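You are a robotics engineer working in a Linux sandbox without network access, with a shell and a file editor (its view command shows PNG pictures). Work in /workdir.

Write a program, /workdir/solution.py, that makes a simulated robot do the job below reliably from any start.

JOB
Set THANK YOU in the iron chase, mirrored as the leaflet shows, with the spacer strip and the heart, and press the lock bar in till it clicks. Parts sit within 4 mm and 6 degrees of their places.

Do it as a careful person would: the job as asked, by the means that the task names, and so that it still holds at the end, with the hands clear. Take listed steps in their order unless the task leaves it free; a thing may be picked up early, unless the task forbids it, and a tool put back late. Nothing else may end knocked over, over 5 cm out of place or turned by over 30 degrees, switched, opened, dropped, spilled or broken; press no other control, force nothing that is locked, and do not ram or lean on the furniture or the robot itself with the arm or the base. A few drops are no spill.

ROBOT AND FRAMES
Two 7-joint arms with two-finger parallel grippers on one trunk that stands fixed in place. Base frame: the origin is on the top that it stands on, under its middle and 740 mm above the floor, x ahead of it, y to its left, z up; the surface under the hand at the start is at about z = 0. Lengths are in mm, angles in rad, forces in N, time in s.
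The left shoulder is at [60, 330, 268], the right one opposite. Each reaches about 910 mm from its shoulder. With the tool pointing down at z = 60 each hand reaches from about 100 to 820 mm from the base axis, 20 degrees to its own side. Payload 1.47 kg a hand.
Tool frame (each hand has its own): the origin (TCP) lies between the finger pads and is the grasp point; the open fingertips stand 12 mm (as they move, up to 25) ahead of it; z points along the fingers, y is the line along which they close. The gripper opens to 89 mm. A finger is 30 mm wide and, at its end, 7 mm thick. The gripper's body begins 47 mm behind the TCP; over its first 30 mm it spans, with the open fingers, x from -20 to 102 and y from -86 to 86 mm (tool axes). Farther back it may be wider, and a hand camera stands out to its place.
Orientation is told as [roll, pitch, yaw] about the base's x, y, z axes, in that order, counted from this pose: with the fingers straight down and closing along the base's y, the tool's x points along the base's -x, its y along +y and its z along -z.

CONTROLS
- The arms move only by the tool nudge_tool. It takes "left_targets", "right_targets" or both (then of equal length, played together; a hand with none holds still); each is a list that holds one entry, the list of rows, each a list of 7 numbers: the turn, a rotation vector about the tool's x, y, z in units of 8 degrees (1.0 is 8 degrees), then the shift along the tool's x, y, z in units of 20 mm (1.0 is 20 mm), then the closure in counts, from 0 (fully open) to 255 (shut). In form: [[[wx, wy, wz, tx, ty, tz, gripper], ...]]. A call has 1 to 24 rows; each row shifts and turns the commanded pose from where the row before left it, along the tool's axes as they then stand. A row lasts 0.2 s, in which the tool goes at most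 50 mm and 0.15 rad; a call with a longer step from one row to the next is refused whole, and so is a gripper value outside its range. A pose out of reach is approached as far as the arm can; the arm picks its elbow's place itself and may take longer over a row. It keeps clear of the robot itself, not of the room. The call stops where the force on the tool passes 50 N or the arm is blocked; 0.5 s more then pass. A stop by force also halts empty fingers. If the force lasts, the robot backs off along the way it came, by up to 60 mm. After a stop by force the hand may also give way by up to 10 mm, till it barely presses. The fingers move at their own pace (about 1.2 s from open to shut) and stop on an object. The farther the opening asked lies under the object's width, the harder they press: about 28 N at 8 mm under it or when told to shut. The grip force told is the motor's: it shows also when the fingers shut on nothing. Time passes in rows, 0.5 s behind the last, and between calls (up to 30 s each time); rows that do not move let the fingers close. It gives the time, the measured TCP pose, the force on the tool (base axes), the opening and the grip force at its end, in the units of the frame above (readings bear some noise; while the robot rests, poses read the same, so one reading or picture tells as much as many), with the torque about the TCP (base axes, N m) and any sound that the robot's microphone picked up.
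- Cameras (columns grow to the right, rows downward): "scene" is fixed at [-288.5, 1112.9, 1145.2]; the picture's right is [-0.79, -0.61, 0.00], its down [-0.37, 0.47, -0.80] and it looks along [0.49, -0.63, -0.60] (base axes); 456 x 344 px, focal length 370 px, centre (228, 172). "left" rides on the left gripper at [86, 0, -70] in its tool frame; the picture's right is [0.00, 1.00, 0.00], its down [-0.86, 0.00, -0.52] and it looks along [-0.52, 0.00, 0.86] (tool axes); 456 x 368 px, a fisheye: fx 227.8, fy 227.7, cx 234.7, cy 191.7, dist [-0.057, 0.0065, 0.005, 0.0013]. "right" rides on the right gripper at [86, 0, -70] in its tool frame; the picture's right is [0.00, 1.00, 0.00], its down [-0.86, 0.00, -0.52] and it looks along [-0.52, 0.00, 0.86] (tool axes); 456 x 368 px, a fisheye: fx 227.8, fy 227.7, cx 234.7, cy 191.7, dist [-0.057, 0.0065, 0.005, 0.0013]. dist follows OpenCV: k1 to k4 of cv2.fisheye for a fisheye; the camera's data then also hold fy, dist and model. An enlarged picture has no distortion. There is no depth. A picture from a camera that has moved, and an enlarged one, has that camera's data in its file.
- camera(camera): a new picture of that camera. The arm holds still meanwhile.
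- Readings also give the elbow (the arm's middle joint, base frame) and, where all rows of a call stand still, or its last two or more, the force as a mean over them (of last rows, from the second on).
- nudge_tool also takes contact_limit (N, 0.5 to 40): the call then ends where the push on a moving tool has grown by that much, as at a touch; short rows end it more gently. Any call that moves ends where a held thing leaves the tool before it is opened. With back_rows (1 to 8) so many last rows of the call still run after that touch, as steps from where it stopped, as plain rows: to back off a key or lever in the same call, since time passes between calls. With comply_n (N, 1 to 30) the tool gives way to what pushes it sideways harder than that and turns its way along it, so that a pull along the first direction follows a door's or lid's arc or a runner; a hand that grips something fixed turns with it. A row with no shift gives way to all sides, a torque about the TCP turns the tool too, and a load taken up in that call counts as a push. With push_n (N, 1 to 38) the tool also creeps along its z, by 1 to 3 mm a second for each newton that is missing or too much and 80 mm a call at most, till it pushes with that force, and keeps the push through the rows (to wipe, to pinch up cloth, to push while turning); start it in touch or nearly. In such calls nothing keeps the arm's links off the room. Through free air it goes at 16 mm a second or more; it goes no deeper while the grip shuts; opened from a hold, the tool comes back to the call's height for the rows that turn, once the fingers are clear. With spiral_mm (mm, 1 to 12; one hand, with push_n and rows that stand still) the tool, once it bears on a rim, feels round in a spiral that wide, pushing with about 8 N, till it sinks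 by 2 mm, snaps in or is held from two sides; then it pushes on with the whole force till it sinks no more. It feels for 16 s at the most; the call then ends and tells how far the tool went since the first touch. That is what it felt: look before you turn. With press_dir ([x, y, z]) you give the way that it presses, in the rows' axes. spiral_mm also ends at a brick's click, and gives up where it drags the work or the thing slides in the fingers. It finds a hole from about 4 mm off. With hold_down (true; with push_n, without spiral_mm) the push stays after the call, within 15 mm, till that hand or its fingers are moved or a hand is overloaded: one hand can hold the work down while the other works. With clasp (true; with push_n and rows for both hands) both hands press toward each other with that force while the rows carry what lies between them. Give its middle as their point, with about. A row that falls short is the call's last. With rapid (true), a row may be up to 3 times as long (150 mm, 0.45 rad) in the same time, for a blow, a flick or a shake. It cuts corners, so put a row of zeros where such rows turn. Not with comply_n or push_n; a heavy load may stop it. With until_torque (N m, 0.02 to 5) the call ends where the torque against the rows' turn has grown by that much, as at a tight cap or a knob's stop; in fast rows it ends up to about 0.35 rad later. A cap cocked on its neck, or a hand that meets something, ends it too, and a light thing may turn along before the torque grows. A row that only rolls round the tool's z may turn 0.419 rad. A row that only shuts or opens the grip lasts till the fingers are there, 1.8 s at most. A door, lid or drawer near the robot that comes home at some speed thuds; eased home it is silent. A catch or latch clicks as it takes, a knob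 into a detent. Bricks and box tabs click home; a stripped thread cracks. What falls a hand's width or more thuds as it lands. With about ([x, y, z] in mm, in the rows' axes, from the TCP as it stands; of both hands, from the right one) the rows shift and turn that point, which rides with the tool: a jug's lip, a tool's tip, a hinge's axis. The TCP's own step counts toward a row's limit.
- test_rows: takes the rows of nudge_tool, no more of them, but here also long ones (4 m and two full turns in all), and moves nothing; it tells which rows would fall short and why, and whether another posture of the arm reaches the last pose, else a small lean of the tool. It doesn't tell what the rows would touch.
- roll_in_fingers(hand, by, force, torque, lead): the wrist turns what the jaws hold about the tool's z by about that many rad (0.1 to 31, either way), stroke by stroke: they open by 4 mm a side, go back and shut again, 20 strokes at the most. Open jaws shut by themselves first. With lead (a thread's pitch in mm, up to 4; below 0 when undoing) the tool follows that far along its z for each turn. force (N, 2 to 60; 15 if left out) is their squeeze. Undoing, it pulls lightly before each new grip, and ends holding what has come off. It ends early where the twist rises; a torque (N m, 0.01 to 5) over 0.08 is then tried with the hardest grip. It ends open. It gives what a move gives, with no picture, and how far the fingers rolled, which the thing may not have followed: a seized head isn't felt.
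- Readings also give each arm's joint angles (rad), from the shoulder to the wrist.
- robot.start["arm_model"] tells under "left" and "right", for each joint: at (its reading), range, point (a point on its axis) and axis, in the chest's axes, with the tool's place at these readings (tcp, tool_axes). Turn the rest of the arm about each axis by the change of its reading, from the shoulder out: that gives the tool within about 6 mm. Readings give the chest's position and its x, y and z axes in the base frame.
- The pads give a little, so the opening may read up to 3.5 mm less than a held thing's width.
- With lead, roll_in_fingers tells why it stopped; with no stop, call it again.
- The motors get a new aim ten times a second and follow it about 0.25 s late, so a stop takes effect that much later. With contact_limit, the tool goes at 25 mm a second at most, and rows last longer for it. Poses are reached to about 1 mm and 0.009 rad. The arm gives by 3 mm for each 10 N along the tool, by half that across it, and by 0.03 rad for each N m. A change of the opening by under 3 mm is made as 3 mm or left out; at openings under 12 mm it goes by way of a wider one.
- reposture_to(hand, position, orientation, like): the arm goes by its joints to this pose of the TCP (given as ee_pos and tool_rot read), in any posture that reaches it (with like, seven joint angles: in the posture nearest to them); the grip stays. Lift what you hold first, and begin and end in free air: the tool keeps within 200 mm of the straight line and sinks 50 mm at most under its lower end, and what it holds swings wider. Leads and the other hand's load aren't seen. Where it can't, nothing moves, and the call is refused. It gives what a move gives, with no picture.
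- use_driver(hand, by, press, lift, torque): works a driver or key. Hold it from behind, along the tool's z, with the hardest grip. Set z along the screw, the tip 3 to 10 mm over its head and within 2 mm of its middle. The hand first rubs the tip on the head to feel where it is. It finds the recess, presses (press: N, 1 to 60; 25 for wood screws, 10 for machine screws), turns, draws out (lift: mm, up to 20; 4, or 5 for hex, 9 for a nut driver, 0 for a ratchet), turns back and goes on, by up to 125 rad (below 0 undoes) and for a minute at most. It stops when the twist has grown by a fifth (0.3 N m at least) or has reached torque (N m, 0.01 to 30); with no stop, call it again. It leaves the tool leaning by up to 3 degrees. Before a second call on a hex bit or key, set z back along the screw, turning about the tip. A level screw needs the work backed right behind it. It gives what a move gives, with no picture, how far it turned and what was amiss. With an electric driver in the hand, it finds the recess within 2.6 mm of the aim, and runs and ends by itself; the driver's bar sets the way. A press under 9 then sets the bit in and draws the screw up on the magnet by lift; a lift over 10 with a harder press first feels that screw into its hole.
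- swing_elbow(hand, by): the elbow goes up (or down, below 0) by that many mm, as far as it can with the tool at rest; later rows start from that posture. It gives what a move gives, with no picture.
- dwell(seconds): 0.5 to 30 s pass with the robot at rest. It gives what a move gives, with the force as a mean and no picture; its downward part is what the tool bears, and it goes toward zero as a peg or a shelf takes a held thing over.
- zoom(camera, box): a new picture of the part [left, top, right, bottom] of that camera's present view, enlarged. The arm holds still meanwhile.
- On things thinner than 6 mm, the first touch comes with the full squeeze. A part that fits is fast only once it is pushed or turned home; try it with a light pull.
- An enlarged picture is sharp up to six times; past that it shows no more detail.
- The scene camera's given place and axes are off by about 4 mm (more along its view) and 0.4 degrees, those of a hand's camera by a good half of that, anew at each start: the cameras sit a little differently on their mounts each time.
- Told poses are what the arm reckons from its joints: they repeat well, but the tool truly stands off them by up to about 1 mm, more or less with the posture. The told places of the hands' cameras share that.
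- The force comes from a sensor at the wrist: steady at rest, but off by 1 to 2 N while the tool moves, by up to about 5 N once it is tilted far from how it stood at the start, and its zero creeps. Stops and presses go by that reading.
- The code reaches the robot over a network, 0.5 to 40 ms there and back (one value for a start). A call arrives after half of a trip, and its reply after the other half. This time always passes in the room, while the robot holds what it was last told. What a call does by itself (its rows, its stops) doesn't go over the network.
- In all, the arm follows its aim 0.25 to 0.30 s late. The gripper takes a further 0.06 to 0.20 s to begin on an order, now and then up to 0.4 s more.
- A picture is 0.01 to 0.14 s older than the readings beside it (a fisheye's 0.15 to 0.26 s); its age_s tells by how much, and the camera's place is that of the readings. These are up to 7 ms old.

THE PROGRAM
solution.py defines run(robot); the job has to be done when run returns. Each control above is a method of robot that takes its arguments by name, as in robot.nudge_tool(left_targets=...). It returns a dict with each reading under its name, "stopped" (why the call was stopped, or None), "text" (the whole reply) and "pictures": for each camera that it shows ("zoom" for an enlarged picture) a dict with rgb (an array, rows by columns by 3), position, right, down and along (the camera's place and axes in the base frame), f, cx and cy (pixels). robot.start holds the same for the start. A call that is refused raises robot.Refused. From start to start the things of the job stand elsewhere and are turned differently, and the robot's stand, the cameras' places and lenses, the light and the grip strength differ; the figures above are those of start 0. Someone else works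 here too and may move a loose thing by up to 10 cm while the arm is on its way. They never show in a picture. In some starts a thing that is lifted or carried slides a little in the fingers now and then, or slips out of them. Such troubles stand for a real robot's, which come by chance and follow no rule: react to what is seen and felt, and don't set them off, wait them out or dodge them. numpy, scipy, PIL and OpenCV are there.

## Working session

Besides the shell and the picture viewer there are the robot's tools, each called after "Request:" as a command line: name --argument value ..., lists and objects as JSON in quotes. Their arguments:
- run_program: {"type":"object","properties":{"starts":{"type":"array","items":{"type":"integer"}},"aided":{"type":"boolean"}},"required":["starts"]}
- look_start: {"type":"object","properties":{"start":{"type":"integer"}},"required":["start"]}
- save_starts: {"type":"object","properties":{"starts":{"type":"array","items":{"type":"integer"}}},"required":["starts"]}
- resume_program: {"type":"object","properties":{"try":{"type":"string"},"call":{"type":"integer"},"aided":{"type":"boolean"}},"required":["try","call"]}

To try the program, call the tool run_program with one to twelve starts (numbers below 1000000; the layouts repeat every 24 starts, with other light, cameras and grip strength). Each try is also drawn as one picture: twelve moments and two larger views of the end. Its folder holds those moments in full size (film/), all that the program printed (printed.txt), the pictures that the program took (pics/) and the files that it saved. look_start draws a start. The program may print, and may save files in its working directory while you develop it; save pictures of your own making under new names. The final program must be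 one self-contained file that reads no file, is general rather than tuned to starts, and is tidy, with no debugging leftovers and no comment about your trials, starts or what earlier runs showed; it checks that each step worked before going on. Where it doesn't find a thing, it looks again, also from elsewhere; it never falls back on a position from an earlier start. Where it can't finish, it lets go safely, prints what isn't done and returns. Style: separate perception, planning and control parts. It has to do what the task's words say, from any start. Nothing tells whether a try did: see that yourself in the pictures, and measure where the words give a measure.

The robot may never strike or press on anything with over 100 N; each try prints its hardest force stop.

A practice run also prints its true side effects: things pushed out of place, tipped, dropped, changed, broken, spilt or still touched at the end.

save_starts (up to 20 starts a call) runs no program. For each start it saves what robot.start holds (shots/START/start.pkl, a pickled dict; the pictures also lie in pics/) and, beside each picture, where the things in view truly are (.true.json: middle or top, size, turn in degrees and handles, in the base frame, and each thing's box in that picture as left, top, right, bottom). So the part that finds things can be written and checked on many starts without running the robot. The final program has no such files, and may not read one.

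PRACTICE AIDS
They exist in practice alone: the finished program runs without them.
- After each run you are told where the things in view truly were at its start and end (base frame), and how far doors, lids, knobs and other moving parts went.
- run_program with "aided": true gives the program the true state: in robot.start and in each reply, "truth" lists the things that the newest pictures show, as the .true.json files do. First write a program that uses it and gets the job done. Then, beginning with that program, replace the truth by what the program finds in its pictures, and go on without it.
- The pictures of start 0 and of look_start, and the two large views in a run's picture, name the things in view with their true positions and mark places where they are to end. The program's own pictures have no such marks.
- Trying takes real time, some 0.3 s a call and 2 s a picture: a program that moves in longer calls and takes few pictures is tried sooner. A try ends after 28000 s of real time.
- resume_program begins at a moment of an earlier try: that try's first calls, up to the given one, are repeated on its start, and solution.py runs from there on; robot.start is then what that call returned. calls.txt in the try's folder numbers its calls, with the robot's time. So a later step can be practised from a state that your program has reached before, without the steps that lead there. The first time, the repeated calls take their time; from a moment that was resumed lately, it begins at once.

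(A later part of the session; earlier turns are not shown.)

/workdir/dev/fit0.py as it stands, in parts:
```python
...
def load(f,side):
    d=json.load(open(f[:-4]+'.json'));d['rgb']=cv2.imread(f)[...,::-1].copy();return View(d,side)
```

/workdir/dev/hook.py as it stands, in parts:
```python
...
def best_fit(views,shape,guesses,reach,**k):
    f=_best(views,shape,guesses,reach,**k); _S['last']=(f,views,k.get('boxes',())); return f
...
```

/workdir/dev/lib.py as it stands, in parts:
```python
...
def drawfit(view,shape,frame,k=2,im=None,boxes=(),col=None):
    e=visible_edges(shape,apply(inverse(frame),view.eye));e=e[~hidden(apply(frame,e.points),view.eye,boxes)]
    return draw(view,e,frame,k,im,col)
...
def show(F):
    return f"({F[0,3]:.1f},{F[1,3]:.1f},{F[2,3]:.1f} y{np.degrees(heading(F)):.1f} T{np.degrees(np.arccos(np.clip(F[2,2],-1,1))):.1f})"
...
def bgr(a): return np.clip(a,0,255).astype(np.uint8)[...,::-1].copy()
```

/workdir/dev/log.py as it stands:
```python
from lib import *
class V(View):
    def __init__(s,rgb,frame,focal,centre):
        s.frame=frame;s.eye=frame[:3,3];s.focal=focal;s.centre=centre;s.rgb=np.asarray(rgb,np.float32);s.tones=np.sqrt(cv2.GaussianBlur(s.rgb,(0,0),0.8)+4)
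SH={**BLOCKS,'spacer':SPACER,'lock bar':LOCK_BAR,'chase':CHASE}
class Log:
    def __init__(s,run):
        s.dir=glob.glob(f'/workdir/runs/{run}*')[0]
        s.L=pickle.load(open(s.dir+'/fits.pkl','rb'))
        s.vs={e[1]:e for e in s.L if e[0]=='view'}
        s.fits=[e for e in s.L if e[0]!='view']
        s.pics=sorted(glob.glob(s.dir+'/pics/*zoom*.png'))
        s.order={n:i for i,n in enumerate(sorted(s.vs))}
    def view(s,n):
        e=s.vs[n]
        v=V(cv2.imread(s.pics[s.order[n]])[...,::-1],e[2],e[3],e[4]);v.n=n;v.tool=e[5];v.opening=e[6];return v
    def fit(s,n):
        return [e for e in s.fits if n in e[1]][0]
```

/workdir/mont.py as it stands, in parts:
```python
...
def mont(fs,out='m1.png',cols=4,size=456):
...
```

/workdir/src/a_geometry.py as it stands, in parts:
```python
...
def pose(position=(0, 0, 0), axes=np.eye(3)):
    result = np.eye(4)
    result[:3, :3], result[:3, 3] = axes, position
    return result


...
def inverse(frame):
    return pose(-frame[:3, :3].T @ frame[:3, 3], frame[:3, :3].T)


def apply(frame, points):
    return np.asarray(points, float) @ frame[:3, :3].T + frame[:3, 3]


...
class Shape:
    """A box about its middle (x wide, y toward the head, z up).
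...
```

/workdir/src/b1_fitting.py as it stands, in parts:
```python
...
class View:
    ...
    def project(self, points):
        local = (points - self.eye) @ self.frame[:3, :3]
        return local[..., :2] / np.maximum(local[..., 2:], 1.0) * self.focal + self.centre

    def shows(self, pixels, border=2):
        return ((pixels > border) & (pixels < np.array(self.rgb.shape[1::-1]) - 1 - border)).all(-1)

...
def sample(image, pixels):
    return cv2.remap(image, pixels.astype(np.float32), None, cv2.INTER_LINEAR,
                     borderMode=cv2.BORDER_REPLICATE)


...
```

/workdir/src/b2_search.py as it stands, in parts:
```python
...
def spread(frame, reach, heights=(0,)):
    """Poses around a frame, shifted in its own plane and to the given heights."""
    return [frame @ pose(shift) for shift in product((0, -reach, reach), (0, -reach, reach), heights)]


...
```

```bash
cd /workdir && grep -v "mount\|STATE" runs/015_start0/printed.txt | sed -n '8,100p' | cut -c1-160
```

```text
#174 273s  sink True to 0.3 False (array([ -0.3, -19. ,   0.5]), array([0., 0., 2.]))
#174 273s release spacer [-0.28 -19.01 0.55 r[0.1 0.  0.1]] F [0.5 0.5 1.8]
#188 296s chase 0.63 282 (293.4,150.4,16.6 y-90.0 T0.2) true(295,150,18.0 y-90 T0) [-1.83 -3.13 -0.33 r[-0.1  0.  -0. ]]
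#190 296s measure spacer True 0.81 (305.7,151.0,21.2 y-90.8 T1.5) true(304,150,21.0 y-90 T0) vs guess [-0.54 3.64 1.02 r[ 1.1 -1.  -0.8]]
#190 296s SEATED spacer [-0.7  0. ]
#197 316s measure Y True 0.97 (339.4,361.4,18.0 y-84.2 T0.6) true(339,359,18.4 y-84 T0) vs guess [-1.34 2.88 -1.98 r[-0.1 -0.3  0.1]]
#197 316s PICK Y left cost 0.1 open 56.0 tuck 0 grasp [ 0.   0.  25.2] [1. 0. 0.] goal False
#203 325s held Y 0.88 [-0.35 0.50 -0.28 r[-0.1  0.7  0. ]] w42.0
#205 325s chase 0.76 365 (296.0,151.8,17.2 y-90.1 T0.3) true(295,150,18.0 y-90 T0) [-1.38 2.63 0.54 r[-0.   0.2 -0.1]]
#207 330s  sink True to 6.8 False (array([-2.8, -2.8,  8.1]), array([-0.,  0.,  0.]))
#208 332s  slide touch True (array([-3.3, -0.2,  7.6]), array([-1.,  0., -0.]))
#210 335s  slide touch True (array([ 0.2, -0.8,  7.7]), array([0., 1., 0.]))
#211 336s release Y [0.04 -0.86 7.49 r[ 0.4 -0.   0.1]] F [ 0.1  0.4 -0.1]
#215 340s measure Y True 0.93 (278.9,95.4,22.5 y-90.2 T1.5) true(278,94,22.4 y-90 T0) vs guess [-0.41 -0.17 1.12 r[ 1.1  0.5 -0.1]]
#215 340s SEATED Y [-0.5 -0.4]
#218 345s measure O True 0.94 (416.3,304.7,18.1 y105.1 T1.0) true(416,303,18.4 y-75 T0) vs guess [-0.08 -4.05 5.22 r[-1.   0.3  0.1]]
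#218 345s PICK O left cost 0.0 open 56.0 tuck 0 grasp [ 0.   0.  25.2] [-1.  0.  0.] goal False
#225 358s held O 0.93 [0.25 0.29 0.24 r[-0.1  0.2  0. ]] w42.0
#227 358s chase 0.84 329 (295.1,148.7,16.2 y-90.2 T0.3) true(295,150,18.0 y-90 T0) [3.10 -0.93 -0.94 r[ 0.  -0.1 -0.1]]
#229 362s  sink True to 9.3 False (array([-3.5, -3.1,  9.2]), array([-0.,  0.,  0.]))
#230 365s  slide touch True (array([-4.1, -0.1,  8.5]), array([-1.,  0.,  0.]))
#232 368s  slide touch True (array([-0.2, -0.8,  9.1]), array([-0.,  1.,  0.]))
#233 369s release O [-0.16 -0.78 9.09 r[-0.4  0.   0. ]] F [-0.2  1.   0. ]
#237 372s measure O True 0.85 (277.6,122.2,21.6 y-89.9 T1.0) true(278,123,22.4 y90 T0) vs guess [-0.82 -0.50 1.05 r[ 0.5 -1.   0.3]]
#237 372s SEATED O [-1.1 -0.7]
#243 390s measure U True 0.95 (239.9,-93.6,17.8 y-6.2 T0.1) true(238,-94,18.4 y-6 T0) vs guess [2.67 -0.22 0.38 r[ 0.8 -0.7 -0.2]]
#243 390s PICK U right cost 0.0 open 56.0 tuck 0 grasp [ 0.   0.  25.2] [-1.  0.  0.] goal False
#249 400s held U 0.82 [-0.76 0.57 -1.26 r[-0.2  0.6  0. ]] w42.0
#251 400s chase 0.77 375 (296.4,148.7,16.8 y-89.8 T0.3) true(295,150,18.0 y-90 T0) [-0.01 1.29 0.57 r[ 0.  -0.   0.4]]
#253 405s  sink True to 5.8 False (array([-4.7, -3. ,  5.9]), array([-1., -0.,  1.]))
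#254 407s  slide touch True (array([-5. , -0.6,  6.2]), array([-2.,  0.,  1.]))
#256 410s  slide touch True (array([-3.2, -1. ,  6.4]), array([-1.,  2.,  0.]))
#257 410s release U [-3.25 -0.95 6.32 r[ 0.2 -0.   0.3]] F [-0.8  1.3  0.4]
#261 415s measure U True 0.85 (279.2,154.5,21.6 y-88.5 T0.5) true(278,156,22.4 y-89 T0) vs guess [-4.27 -0.30 0.37 r[ 0.2 -0.5  1.3]]
#261 415s SEATED U [-4.8 -0.7]
#264 420s measure heart True 0.94 (358.1,-92.1,18.0 y-75.1 T1.0) true(357,-91,18.4 y-75 T0) vs guess [3.55 2.29 6.35 r[ 6.4 -6.8 -0.1]]
#264 420s PICK heart right cost 0.0 open 56.0 tuck 0 grasp [-2.   0.  25.2] [-1.  0.  0.] goal False
#270 430s held heart 0.83 [-0.59 1.11 -0.31 r[-0.2  0.2 -0.4]] w42.0
#272 430s chase 0.78 340 (295.8,149.8,17.3 y-90.0 T0.4) true(295,150,18.0 y-90 T0) [-1.06 -0.62 0.48 r[ 0.   0.1 -0.2]]
#274 433s  sink True to 17.0 False (array([-8.3, -3.1, 16.5]), array([-1.,  0.,  0.]))
#275 437s  slide touch True (array([ 1.2, -3.2, 17.9]), array([-1.,  2., -0.]))
#277 439s  sink True to 6.8 False (array([ 0.8, -2.7,  7.1]), array([-1.,  0.,  0.]))
#278 442s  slide touch True (array([0.5, 0.2, 7.4]), array([-1.,  0.,  1.]))
#280 444s  slide touch True (array([1.4, 0.1, 8.1]), array([-1.,  2., -0.]))
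#281 445s release heart [1.24 0.42 7.38 r[-0.1  0.3 -0.2]] F [-0.4  1.6  0.4]
#285 449s measure heart True 0.93 (279.3,192.5,23.0 y-89.8 T0.4) true(278,192,22.4 y-90 T0) vs guess [-0.65 0.47 1.02 r[-0.   0.1  0.1]]
#285 449s SEATED heart [-0.7  0. ]
#291 464s measure lock bar False 0.52 (396.1,415.5,12.8 y90.1 T5.5) true(399,413,16.0 y90 T90) vs guess [0.11 -4.74 0.51 r[-84.    1.8  -1. ]]
Again: the lock bar is not where it was.
#296 468s world [535. 133. 552.] chase (295.8,149.8,17.3 y-90.0 T0.4) missing [] off []
#299 474s measure lock bar True 0.88 (397.8,414.7,15.2 y90.2 T91.9) true(399,413,16.0 y90 T90) vs guess [2.41 -1.82 -1.95 r[ 2.1  0.8 -8.1]]
#303 479s measure lock bar True 0.90 (399.8,416.6,14.8 y89.6 T91.2) true(399,413,16.0 y90 T90) vs guess [1.88 -0.25 2.05 r[-0.7 -0.6  1.6]]
#303 479s PICK lock bar left cost 0.0 open 34.0 tuck 0 grasp [-32.   20.6   0. ] [-1.  0.  0.] goal False
#311 491s held lock bar 0.81 [-1.61 3.76 0.72 r[ 0.1 -0.1  0.8]] w21.2
#316 499s offered lock bar 0.69 [-0.73 -2.78 -0.70 r[ 0.   0.3 -0.7]]
#327 521s held lock bar 0.91 [-2.70 0.10 -2.57 r[-0.1  0.9 -0.1]] w15.6
#329 525s release lock bar [149.79 125.67 -4.66 r[-0.4 -0.  89.7]] F [-0.9  0.2  0.5]
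#336 536s measure lock bar False 0.77 (382.7,-0.4,3.0 y-0.1 T8.9) true(377,0,19.0 y0 T0) vs guess [7.01 -0.48 -13.59 r[-8.2 -3.7 -0.1]]
Again: the lock bar is not where it was.
#343 546s world [535. 133. 552.] chase (295.8,149.8,17.3 y-90.0 T0.4) missing [] off [('lock bar', '(342.4,1.6,9.2 y179.9 T1.2)', 'true(377,0,19.0 y0 T0)')]
#346 550s measure lock bar False 0.77 (340.5,-0.1,1.5 y179.9 T0.9) true(377,0,19.0 y0 T0) vs guess [1.76 1.77 -7.76 r[0.8 1.5 0.1]]
Again: the lock bar is not where it was.
#351 555s world [535. 133. 552.] chase (295.8,149.8,17.3 y-90.0 T0.4) missing ['lock bar'] off []
#394 592s world [535. 133. 552.] chase (295.8,149.8,17.3 y-90.0 T0.4) missing [] off []
#397 599s measure lock bar True 0.80 (379.5,-0.5,22.4 y0.1 T0.8) true(377,0,19.0 y0 T0) vs guess [3.27 -1.47 3.89 r[-2.6  2.3  1.4]]
#402 608s measure lock bar False 0.76 (387.7,0.4,7.4 y-0.1 T3.7) true(377,0,19.0 y0 T0) vs guess [8.03 0.96 -15.11 r[-2.6 -1.9 -0.3]]
Again: the lock bar is not where it was.
#409 617s world [535. 133. 552.] chase (295.8,149.8,17.3 y-90.0 T0.4) missing ['lock bar'] off []
#452 652s world [535. 133. 552.] chase (296.5,151.2,26.1 y-89.9 T5.2) missing [] off []
#455 658s measure lock bar True 0.84 (378.0,-0.8,21.9 y0.2 T0.6) true(377,0,19.0 y0 T0) vs guess [2.14 -1.21 3.52 r[-3.1  4.6  2.2]]
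#460 667s measure lock bar False 0.79 (379.6,-0.5,19.9 y-0.0 T2.4) true(377,0,19.0 y0 T0) vs guess [1.57 0.30 -2.04 r[-1.7  1.9 -0.2]]
Again: the lock bar is not where it was.
#465 676s chase 0.81 369 (294.4,150.1,17.2 y-89.9 T0.4) true(295,150,18.0 y-90 T0) [1.14 -2.89 -8.68 r[-5.5  0.2  0. ]]
#470 681s world [535. 133. 552.] chase (294.4,150.1,17.2 y-89.9 T0.4) missing ['lock bar'] off []
#512 715s world [535. 133. 552.] chase (294.4,150.1,17.2 y-89.9 T0.4) missing [] off []
#515 721s measure lock bar False 0.74 (375.7,0.8,9.2 y-0.0 T9.4) true(377,0,19.0 y0 T0) vs guess [-1.35 -0.78 -9.13 r[-3.6 12.4  1.2]]
Again: the lock bar is not where it was.
#521 728s world [535. 133. 552.] chase (294.4,150.1,17.2 y-89.9 T0.4) missing [] off [('lock bar', '(420.4,1.2,6.7 y-0.1 T3.2)', 'true(377,0,19.0 y0 T0)')]
#525 736s measure lock bar False 0.64 (419.7,0.8,6.7 y0.4 T4.8) true(377,0,19.0 y0 T0) vs guess [-0.69 -0.33 0.01 r[1.8 2.9 0.3]]
Again: the lock bar is not where it was.
#531 743s world [535. 133. 552.] chase (294.4,150.1,17.2 y-89.9 T0.4) missing ['lock bar'] off []
#572 781s world [535. 133. 552.] chase (297.3,150.6,30.8 y-89.9 T6.9) missing [] off []
#575 787s measure lock bar True 0.73 (379.2,-0.2,21.6 y0.2 T0.4) true(377,0,19.0 y0 T0) vs guess [2.99 -0.71 3.55 r[-3.   2.7  1.5]]
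#580 796s measure lock bar False 0.97 (388.4,0.6,7.0 y-0.1 T2.4) true(377,0,19.0 y0 T0) vs guess [9.10 0.84 -14.67 r[ 0.1 -2.  -0.4]]
Again: the lock bar is not where it was.
#585 805s chase 0.57 421 (300.0,146.4,27.3 y-90.0 T0.8) true(295,150,18.0 y-90 T0) [4.15 2.18 -3.79 r[-6.1  0.8 -0.2]]
Again: the chase is not where it was.
Not done: the lock bar is not set.
#588 816s real 590 cpu 64
```

```bash
cd /workdir/dev && sed -i "s/s.order={n:i for i,n in enumerate(sorted(s.vs))}/s.pics=s.pics[-len(s.vs):]; s.order={n:i for i,n in enumerate(sorted(s.vs))}/" log.py && python3 -c "
from log import *
l=Log('015_start0')
ims=[]
for n in (291,299,311,316,327,336):
    k,ns,name,F,sc,g,bx=l.fit(n)
    for m in ns: ims.append(drawfit(l.view(m),SH[name],F,2,boxes=bx))
mont(ims,'/workdir/m1.png',4,490)
"; grep -h -A12 '"lock bar"' $(ls ../shots/5/pics/*scene.true.json ../shots/5/*scene.true.json 2>/dev/null | head -1) | tr -d ' \n' | cut -c1-300
```

```text
{"time_s":0.0,"things":[{"name":"ironchase","centre":[238.0,-11.0,18.0],"size":[168.0,136.0,19.0],"yaw":75.0,"tilt":0,"foot_top_z":[8.0,27.0],"box":[240,200,282,217]},{"name":"lettertblock","centre":[487.0,394.0,20.0],"size":[27.0,42.0,23.0],"yaw":-72.0,"tilt":0,"foot_top_z":[8.0,31.0],"box":[165,22
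```

View /workdir/m1.png

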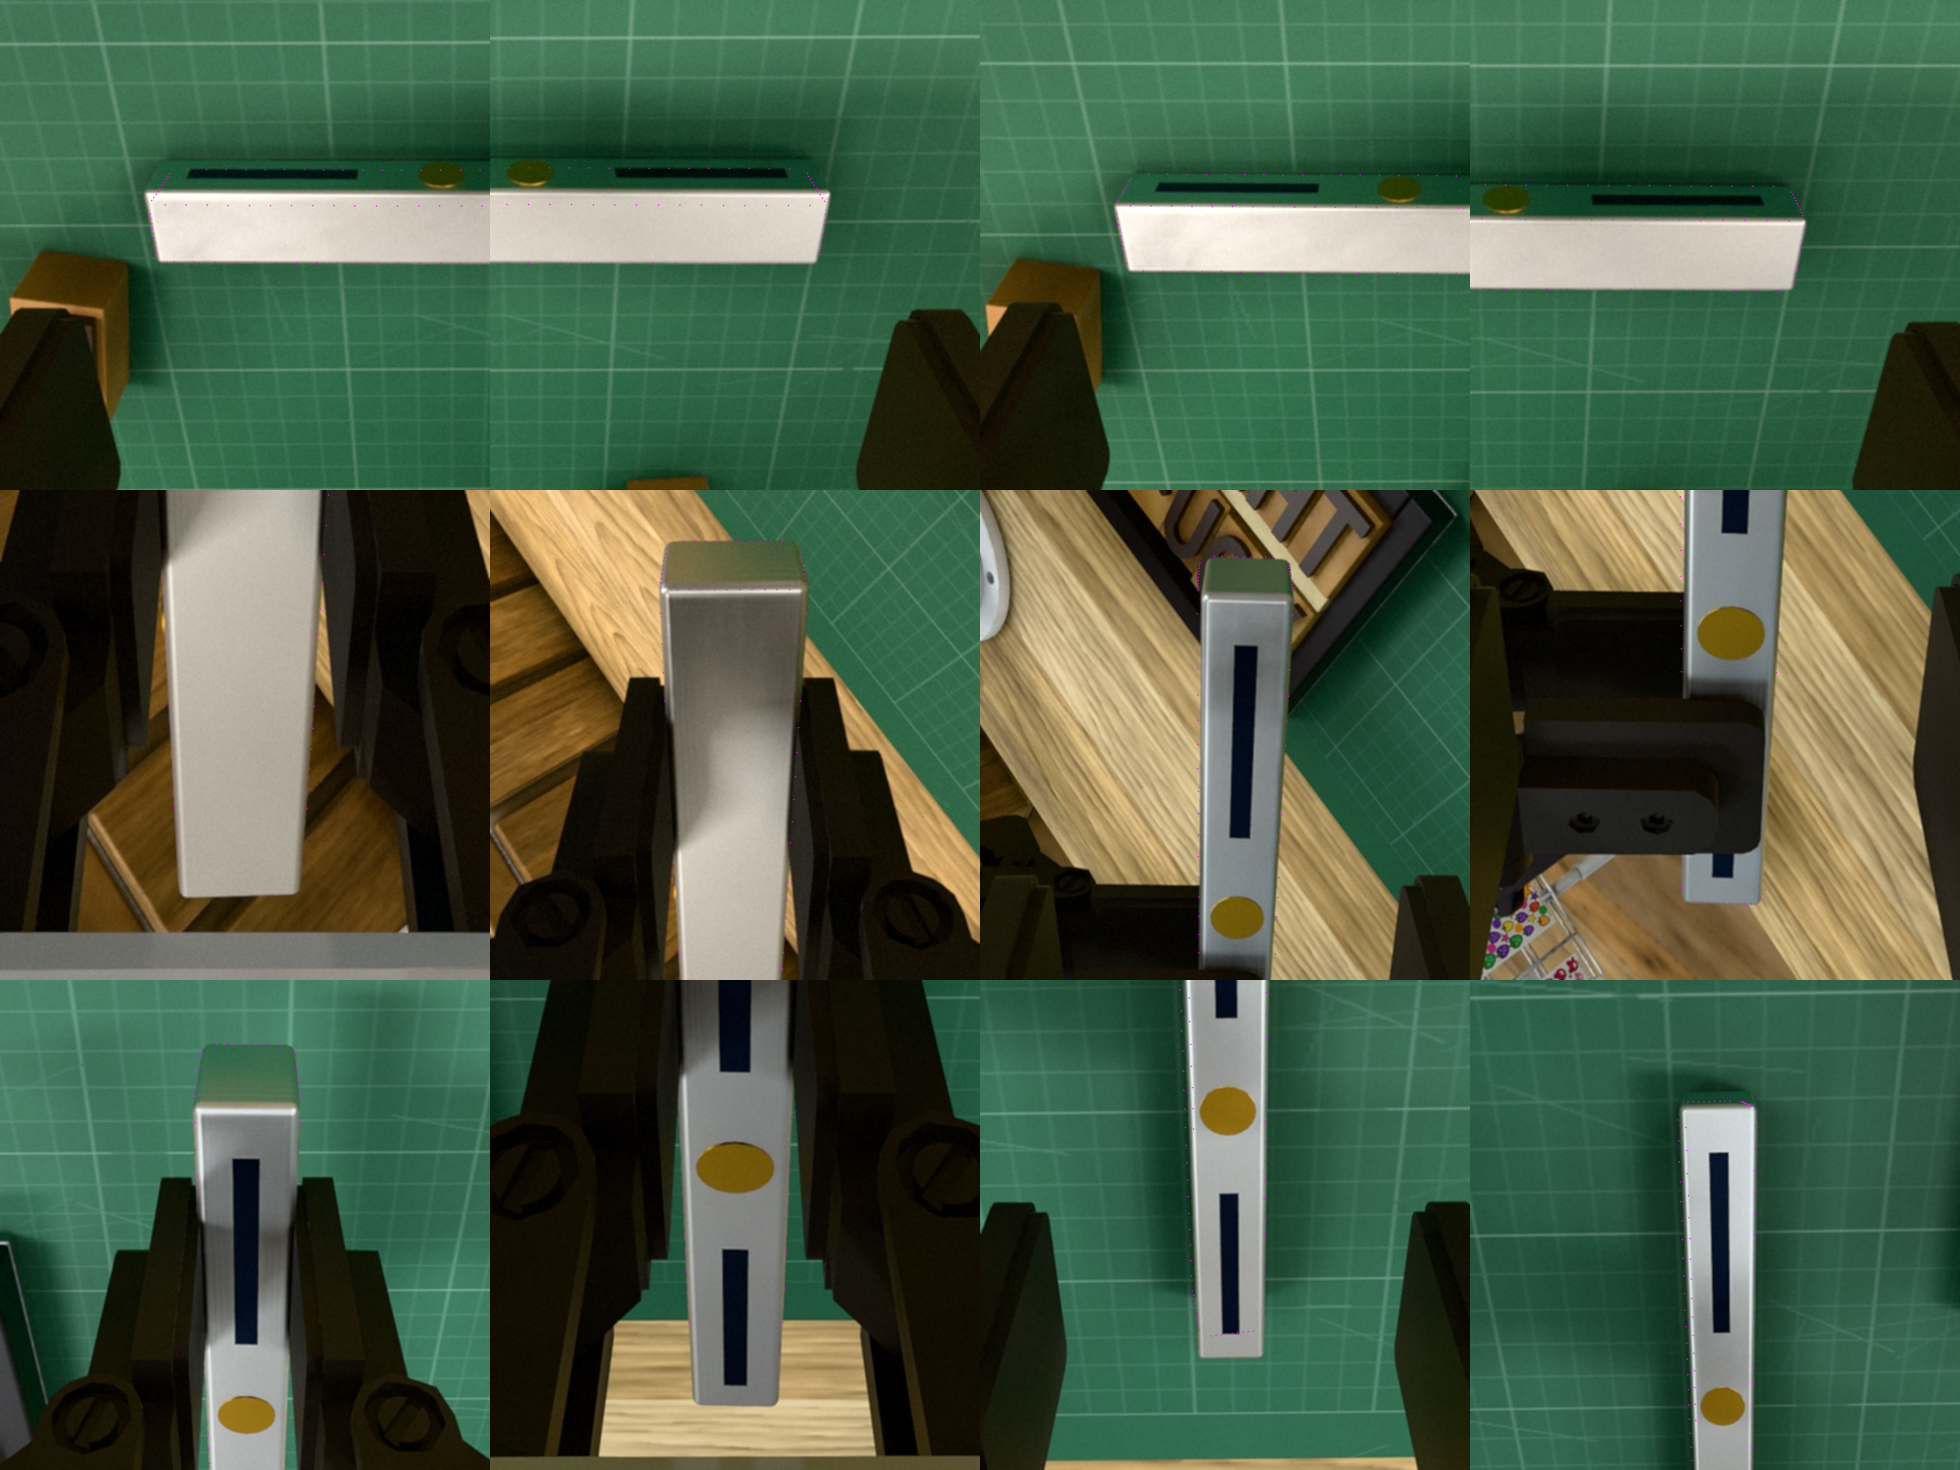

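```bash
cd /workdir/dev && python3 - <<'EOF'
import json,glob
for s in (0,5):
    t=json.load(open(glob.glob(f'../shots/{s}/**/*scene.true.json',recursive=True)[0]))['things']
    print([(e['size'],e['foot_top_z'],e['tilt']) for e in t if e['name'] in('lock bar','spacer strip')])
EOF
python3 -c "
from log import *
l=Log('015_start0')
bar=Shape('b',(138,16,21.))
ims=[]
for n,G in ((336,pose((379.5,-.3,18.5))),(397,pose((379.5,-.5,19.5))),(327,None),(299,None)):
    k,ns,name,F,sc,g,bx=l.fit(n);vs=[l.view(m) for m in ns]
    G=F if G is None else G
    f=best_fit(vs,bar,spread(G,1.5,(-2,0,2)),1.5,boxes=bx,slack=(5,3,3,.005,.02,.1));print(n,f.score,show(f.frame))
    xs,ys=np.meshgrid(np.arange(-74,74,1/12),np.arange(-12,12,1/12))
    sg=1 if apply(inverse(f.frame),vs[0].eye)[2]>0 else -1
    P=apply(f.frame,np.stack([xs,ys,0*xs+10.5*sg],-1))
    im=np.zeros(xs.shape+(3,),np.float32)
    for v in vs:
        p=v.project(P);m=v.shows(p);im[m]=sample(v.rgb,p)[m]
    im=bgr(im*1.2)
    for x in range(-70,71,10): cv2.line(im,((x+74)*12,0),((x+74)*12,25),(0,0,255),1)
    for y in (-8,8): cv2.line(im,(0,(y+12)*12),(40,(y+12)*12),(0,0,255),1)
    ims.append(im)
cv2.imwrite('../m1.png',np.vstack(ims))
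"
```

```text
[([140.0, 9.0, 18.0], [0.0, 34.0], 7), ([138.0, 16.0, 21.0], [8.0, 24.0], 90)]
[([140.0, 9.0, 18.0], [8.0, 26.0], 0), ([138.0, 16.0, 21.0], [8.0, 29.0], 0)]
336 0.753698630066686 (379.2,0.0,19.7 y0.1 T0.2)
397 0.855100714233365 (378.9,-0.6,20.5 y0.1 T0.3)
327 0.9282850806369497 (371.7,-0.3,60.3 y-0.3 T2.0)
299 0.7268940282707351 (394.3,412.8,10.2 y90.2 T92.0)
```

View /workdir/m1.png

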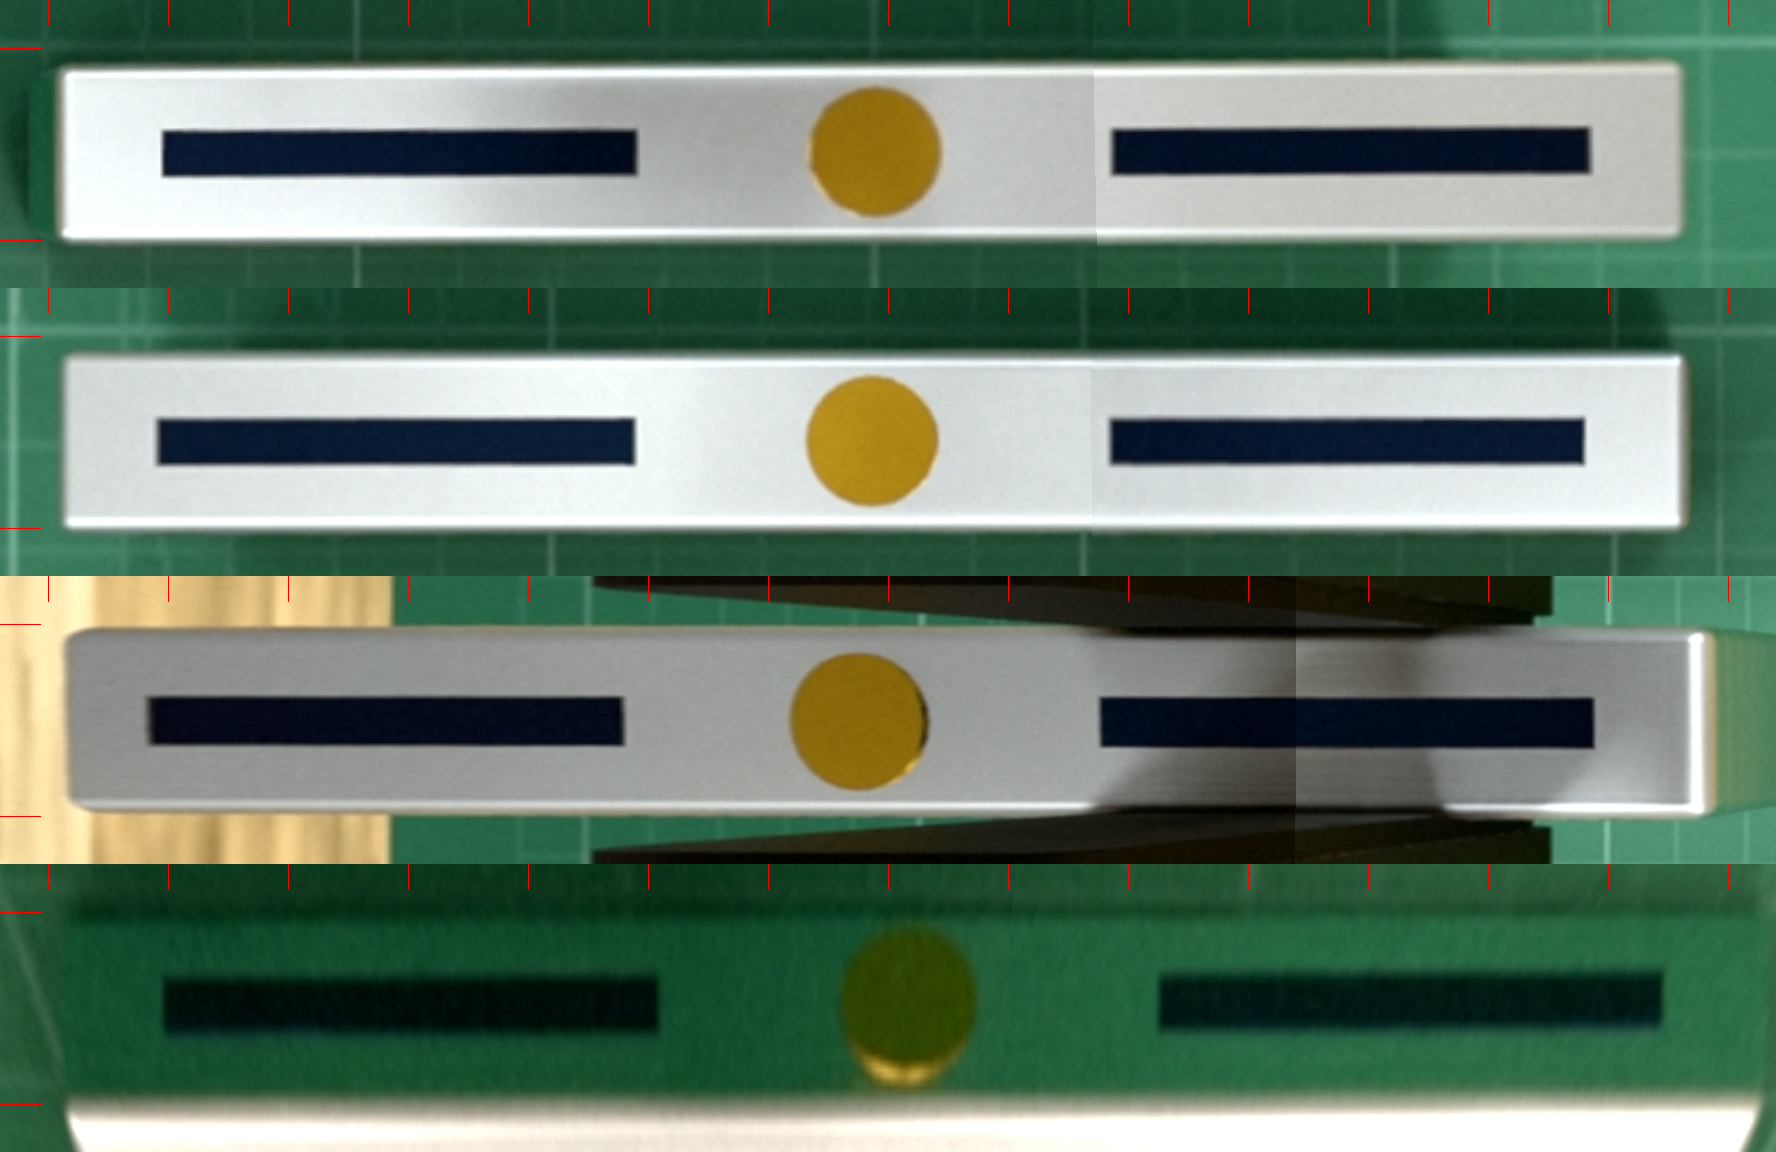

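```bash
cd /workdir && wc -l src/*.py && cat src/a_geometry.py
```

```text
  239 src/a_geometry.py
  274 src/b1_fitting.py
  427 src/b2_search.py
  111 src/c_kinematics.py
  370 src/d_planning.py
  105 src/e_control.py
  444 src/f_job.py
 1970 total
"""Sets THANK YOU, mirrored, in the iron chase and presses the lock bar home.

Lengths are in mm, angles in rad, poses are 4 x 4 matrices.  The file has five
parts: geometry and models, perception, planning, control, and the job itself.
"""
from contextlib import suppress
from copy import copy
from dataclasses import dataclass, field, replace
from functools import cache
from itertools import product

import cv2
import numpy as np
from scipy.spatial.transform import Rotation

# =============================================================================
# Geometry and models
# =============================================================================

X, Y, Z = np.eye(3)
TOOL_DOWN = np.diag([-1.0, 1.0, -1.0])
CORNERS = np.array([(x, y, z) for x in (-1, 1) for y in (-1, 1) for z in (-1, 1)], float)


def rotation(vector):
    return cv2.Rodrigues(np.asarray(vector, float))[0]


def rotation_vector(matrix):
    return Rotation.from_matrix(matrix).as_rotvec()


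def pose(position=(0, 0, 0), axes=np.eye(3)):
    result = np.eye(4)
    result[:3, :3], result[:3, 3] = axes, position
    return result


def turn(vector):
    return pose(axes=rotation(vector))


def inverse(frame):
    return pose(-frame[:3, :3].T @ frame[:3, 3], frame[:3, :3].T)


def apply(frame, points):
    return np.asarray(points, float) @ frame[:3, :3].T + frame[:3, 3]


def unit(vectors):
    return vectors / (np.linalg.norm(vectors, axis=-1, keepdims=True) + 1e-12)


def wrap(angle):
    return (angle + np.pi) % (2 * np.pi) - np.pi


def distance(a, b):
    """The shift and the angle between two poses."""
    return (np.linalg.norm(a[:3, 3] - b[:3, 3]),
            np.linalg.norm(rotation_vector(a[:3, :3].T @ b[:3, :3])))


def tool_pose(position, yaw, pitch=0.0):
    """Fingers down; at yaw 0 the camera is on the robot's side of the hand."""
    return pose(position, rotation(yaw * Z) @ rotation(pitch * Y) @ TOOL_DOWN)


def heading(frame):
    return np.arctan2(frame[1, 0], frame[0, 0])


def upper_axis(frame):
    """Which of a frame's own six directions points up most."""
    k = np.argmax(abs(frame[2, :3]))
    return np.eye(3)[k] * np.sign(frame[2, k])


def raised(frame, height):
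    return pose(max(height - frame[2, 3], 0) * Z) @ frame


def box(low, high):
    """A box is a pose and half its size."""
    return pose((np.array(low) + high) / 2), abs(np.array(high) - low) / 2


def placed(frame, boxes):
    return [(frame @ middle, half) for middle, half in boxes]


def grown(boxes, margin):
    return [(middle, half + margin) for middle, half in boxes]


def arc(x, y, radius, first, last, steps=8):
    angles = np.radians(np.linspace(first, last, steps + 1))
    return [(x + radius * np.cos(a), y + radius * np.sin(a)) for a in angles]


def heart_outline():
    t = np.linspace(2 * np.pi, 0, 28, endpoint=False)
    height = 13 * np.cos(t) - 5 * np.cos(2 * t) - 2 * np.cos(3 * t) - np.cos(4 * t)
    return list(zip(17.1 * np.sin(t) ** 3, 1.15 * height + 2.5))


def rectangle(x0, y0, x1, y1):
    return [(x0, y0), (x1, y0), (x1, y1), (x0, y1)]


@dataclass(eq=False)
class Shape:
    """A box about its middle (x wide, y toward the head, z up).

    The face outlines, counter-clockwise and holes clockwise, stand `relief` above it.
    """
    name: str
    size: tuple
    face: list = field(default_factory=list)
    relief: float = 0.0
    reversible: bool = False

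    def __post_init__(self):
        self.half = np.array(self.size) / 2
        self.face = [np.array(outline, float) for outline in self.face]
        self.boxes = [box(-self.half, self.half)]
        if self.relief:
            x, y, z = self.half - (2, 2.5, 0)
            self.boxes.append(box((-x, -y, z), (x, y, z + self.relief)))

    def corners(self, frame, margin=0.0):
        return apply(frame, CORNERS * (self.half + margin))


def block(name, width, *face, reversible=False):
    return Shape(name, (width, 42.0, 20.0), list(face), 3.3, reversible)


BLOCKS = {shape.name: shape for shape in (
    block("T", 27.0, [(-11.5, 18.5), (-11.5, 12.3), (-3.2, 12.3), (-3.2, -18.5), (3.2, -18.5),
                      (3.2, 12.3), (11.5, 12.3), (11.5, 18.5)]),
    block("H", 28.0, [(-12, 18.5), (-12, -18.5), (-5.8, -18.5), (-5.8, -3.1), (5.8, -3.1),
                      (5.8, -18.5), (12, -18.5), (12, 18.5), (5.8, 18.5), (5.8, 3.1),
                      (-5.8, 3.1), (-5.8, 18.5)], reversible=True),
    block("A", 30.0, [(-3.4, 18.5), (-13, -18.5), (-6.5, -18.5), (-4.4, -10.5), (4.4, -10.5),
                      (6.5, -18.5), (13, -18.5), (3.4, 18.5)],
          [(0, 6.5), (2.9, -4.7), (-2.9, -4.7)]),
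    block("N", 29.0, [(-12.5, 18.5), (-12.5, -18.5), (-5.4, -18.5), (6.3, 5.3), (6.3, -18.5),
                      (12.5, -18.5), (12.5, 18.5), (5.4, 18.5), (-6.3, -5.3), (-6.3, 18.5)],
          reversible=True),
    block("K", 26.0, [(-11, 18.5), (-1.6, 1.6), (-11, -18.5), (-4.3, -18.5), (2.2, -4.7),
                      (4.8, -4.7), (4.8, -18.5), (11, -18.5), (11, 18.5), (4.8, 18.5), (4.8, 3),
                      (-4.4, 18.5)]),
    block("Y", 28.5, [(-12.25, 18.5), (-3.3, -1.8), (-3.3, -18.5), (3.3, -18.5), (3.3, -1.8),
                      (12.25, 18.5), (5.5, 18.5), (0, 6.3), (-5.5, 18.5)]),
    block("O", 30.5, arc(0, 5.25, 13.25, 0, 180) + arc(0, -5.25, 13.25, 180, 360),
          arc(0, 5.25, 7.05, 180, 0) + arc(0, -5.25, 7.05, 360, 180), reversible=True),
    block("U", 27.5, [(-11.75, 18.5)] + arc(0, -6.75, 11.75, 180, 360)
          + [(11.75, 18.5), (5.55, 18.5)] + arc(0, -6.75, 5.55, 360, 180) + [(-5.55, 18.5)]),
    block("heart", 53.5, heart_outline(), arc(21.45, 0, 2.5, 0, 315, 7),
          arc(-21.45, 0, 2.5, 0, 315, 7)),
    block("L", 22.5, [(3.05, 18.5), (3.05, -12.3), (-9.25, -12.3), (-9.25, -18.5),
                      (9.25, -18.5), (9.25, 18.5)]),
    block("E", 24.5, [(-10.25, 18.5), (-10.25, 12.3), (4.05, 12.3), (4.05, 3.1), (-7, 3.1),
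                      (-7, -3.1), (4.05, -3.1), (4.05, -12.3), (-10.25, -12.3), (-10.25, -18.5),
                      (10.25, -18.5), (10.25, 18.5)]),
)}
SPACER = Shape("spacer", (140.0, 9.0, 18.0), reversible=True)
LOCK_BAR = Shape("lock bar", (138.0, 16.0, 20.0), reversible=True)
CHASE = Shape("chase", (168.0, 136.0, 19.0), [rectangle(-26.4, 57, 26.4, 66.8)])
STRIPS = (SPACER, LOCK_BAR)

BED = np.array([71.15, 55.15])          # half the room inside the chase
BED_Z = 4.0 - CHASE.half[2]             # its floor, from the chase's middle
RIM_HEIGHT = 15.0                       # over the floor
BEVEL, RIM_BEVEL = 0.6, 0.3
MAT_TOP = 8.0
# The leaflet's steps: lines from the head to the foot, each from right to left (mirrored).
LINES = ([BLOCKS[name] for name in "THANK"], [SPACER],
         [BLOCKS[name] for name in ("Y", "O", "U", "heart")], [LOCK_BAR])
STEPS = [shape for line in LINES for shape in line]
# What room is left in the full chase, along a line and across the lines.
PLAY = 2 * BED - (SPACER.size[0], sum(line[0].size[1] for line in LINES))

FINGER_HALF_WIDTH = 15.0
FINGER_THICKNESS = 7.0
FULLY_OPEN = 88.8
CAMERA_IN_TOOL = pose((86, 0, -70), np.array([[0, -0.857, -0.515], [1, 0, 0], [0, -0.515, 0.857]]))


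def fingertip(opening):
    """How far the fingertips stand ahead of the TCP; their links swing on an arc."""
    return np.sqrt(55.0 ** 2 - (opening / 2 - 8.5) ** 2) - 30.4


def finger_boxes(opening):
    inner, tip, x = opening / 2, fingertip(opening), FINGER_HALF_WIDTH
    boxes = []
    for sign in (1, -1):
        boxes += [box((-x, sign * inner, tip - 17), (x, sign * (inner + FINGER_THICKNESS), tip)),
                  box((-x, sign * inner, tip - 42), (x, sign * (inner + 14), tip - 17)),
                  box((-19, sign * inner, -47), (19, sign * (inner + 36), tip - 38))]
    return boxes


def hand_boxes(opening):
    """The fingers, and with 3 mm to spare the gripper's body, the camera and the wrist."""
    return finger_boxes(opening) + [box((-23, -89, -80), (23, 89, -44)),
                                    box((0, -45, -110), (105, 45, -44)),
                                    box((-50, -58, -260), (50, 58, -77))]


def neighbours(shape):
    """The parts to the right of a part in its line, and the lines above it."""
    k = [shape in line for line in LINES].index(True)
    return LINES[k][:LINES[k].index(shape)], LINES[:k]


def slot_of(shape):
    """A part's place in the chase, with all parts pushed to the head and to the right."""
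    before, above = neighbours(shape)
    x = BED[0] - sum(other.size[0] for other in before) - shape.half[0] if shape.relief else 0.0
    y = BED[1] - sum(line[0].size[1] for line in above) - shape.half[1]
    return pose((x, y, BED_Z + shape.half[2]))


def chase_boxes():
    x, y, z = CHASE.half
    return [box((-x, -y, -z), (x, y, BED_Z))] + [
        wall for sign in (1, -1) for wall in (box((sign * BED[0], -y, -z), (sign * x, y, z)),
                                              box((-x, sign * BED[1], -z), (x, sign * y, z)))]


def nearest_twin(shape, frame, reference):
    """Of the poses in which a part's outline looks the same, the one nearest the reference."""
    axes = np.eye(3) if shape in STRIPS else [Z] if shape.reversible else []
    return min([frame] + [frame @ turn(np.pi * axis) for axis in axes],
               key=lambda twin: distance(twin, reference)[1])
```

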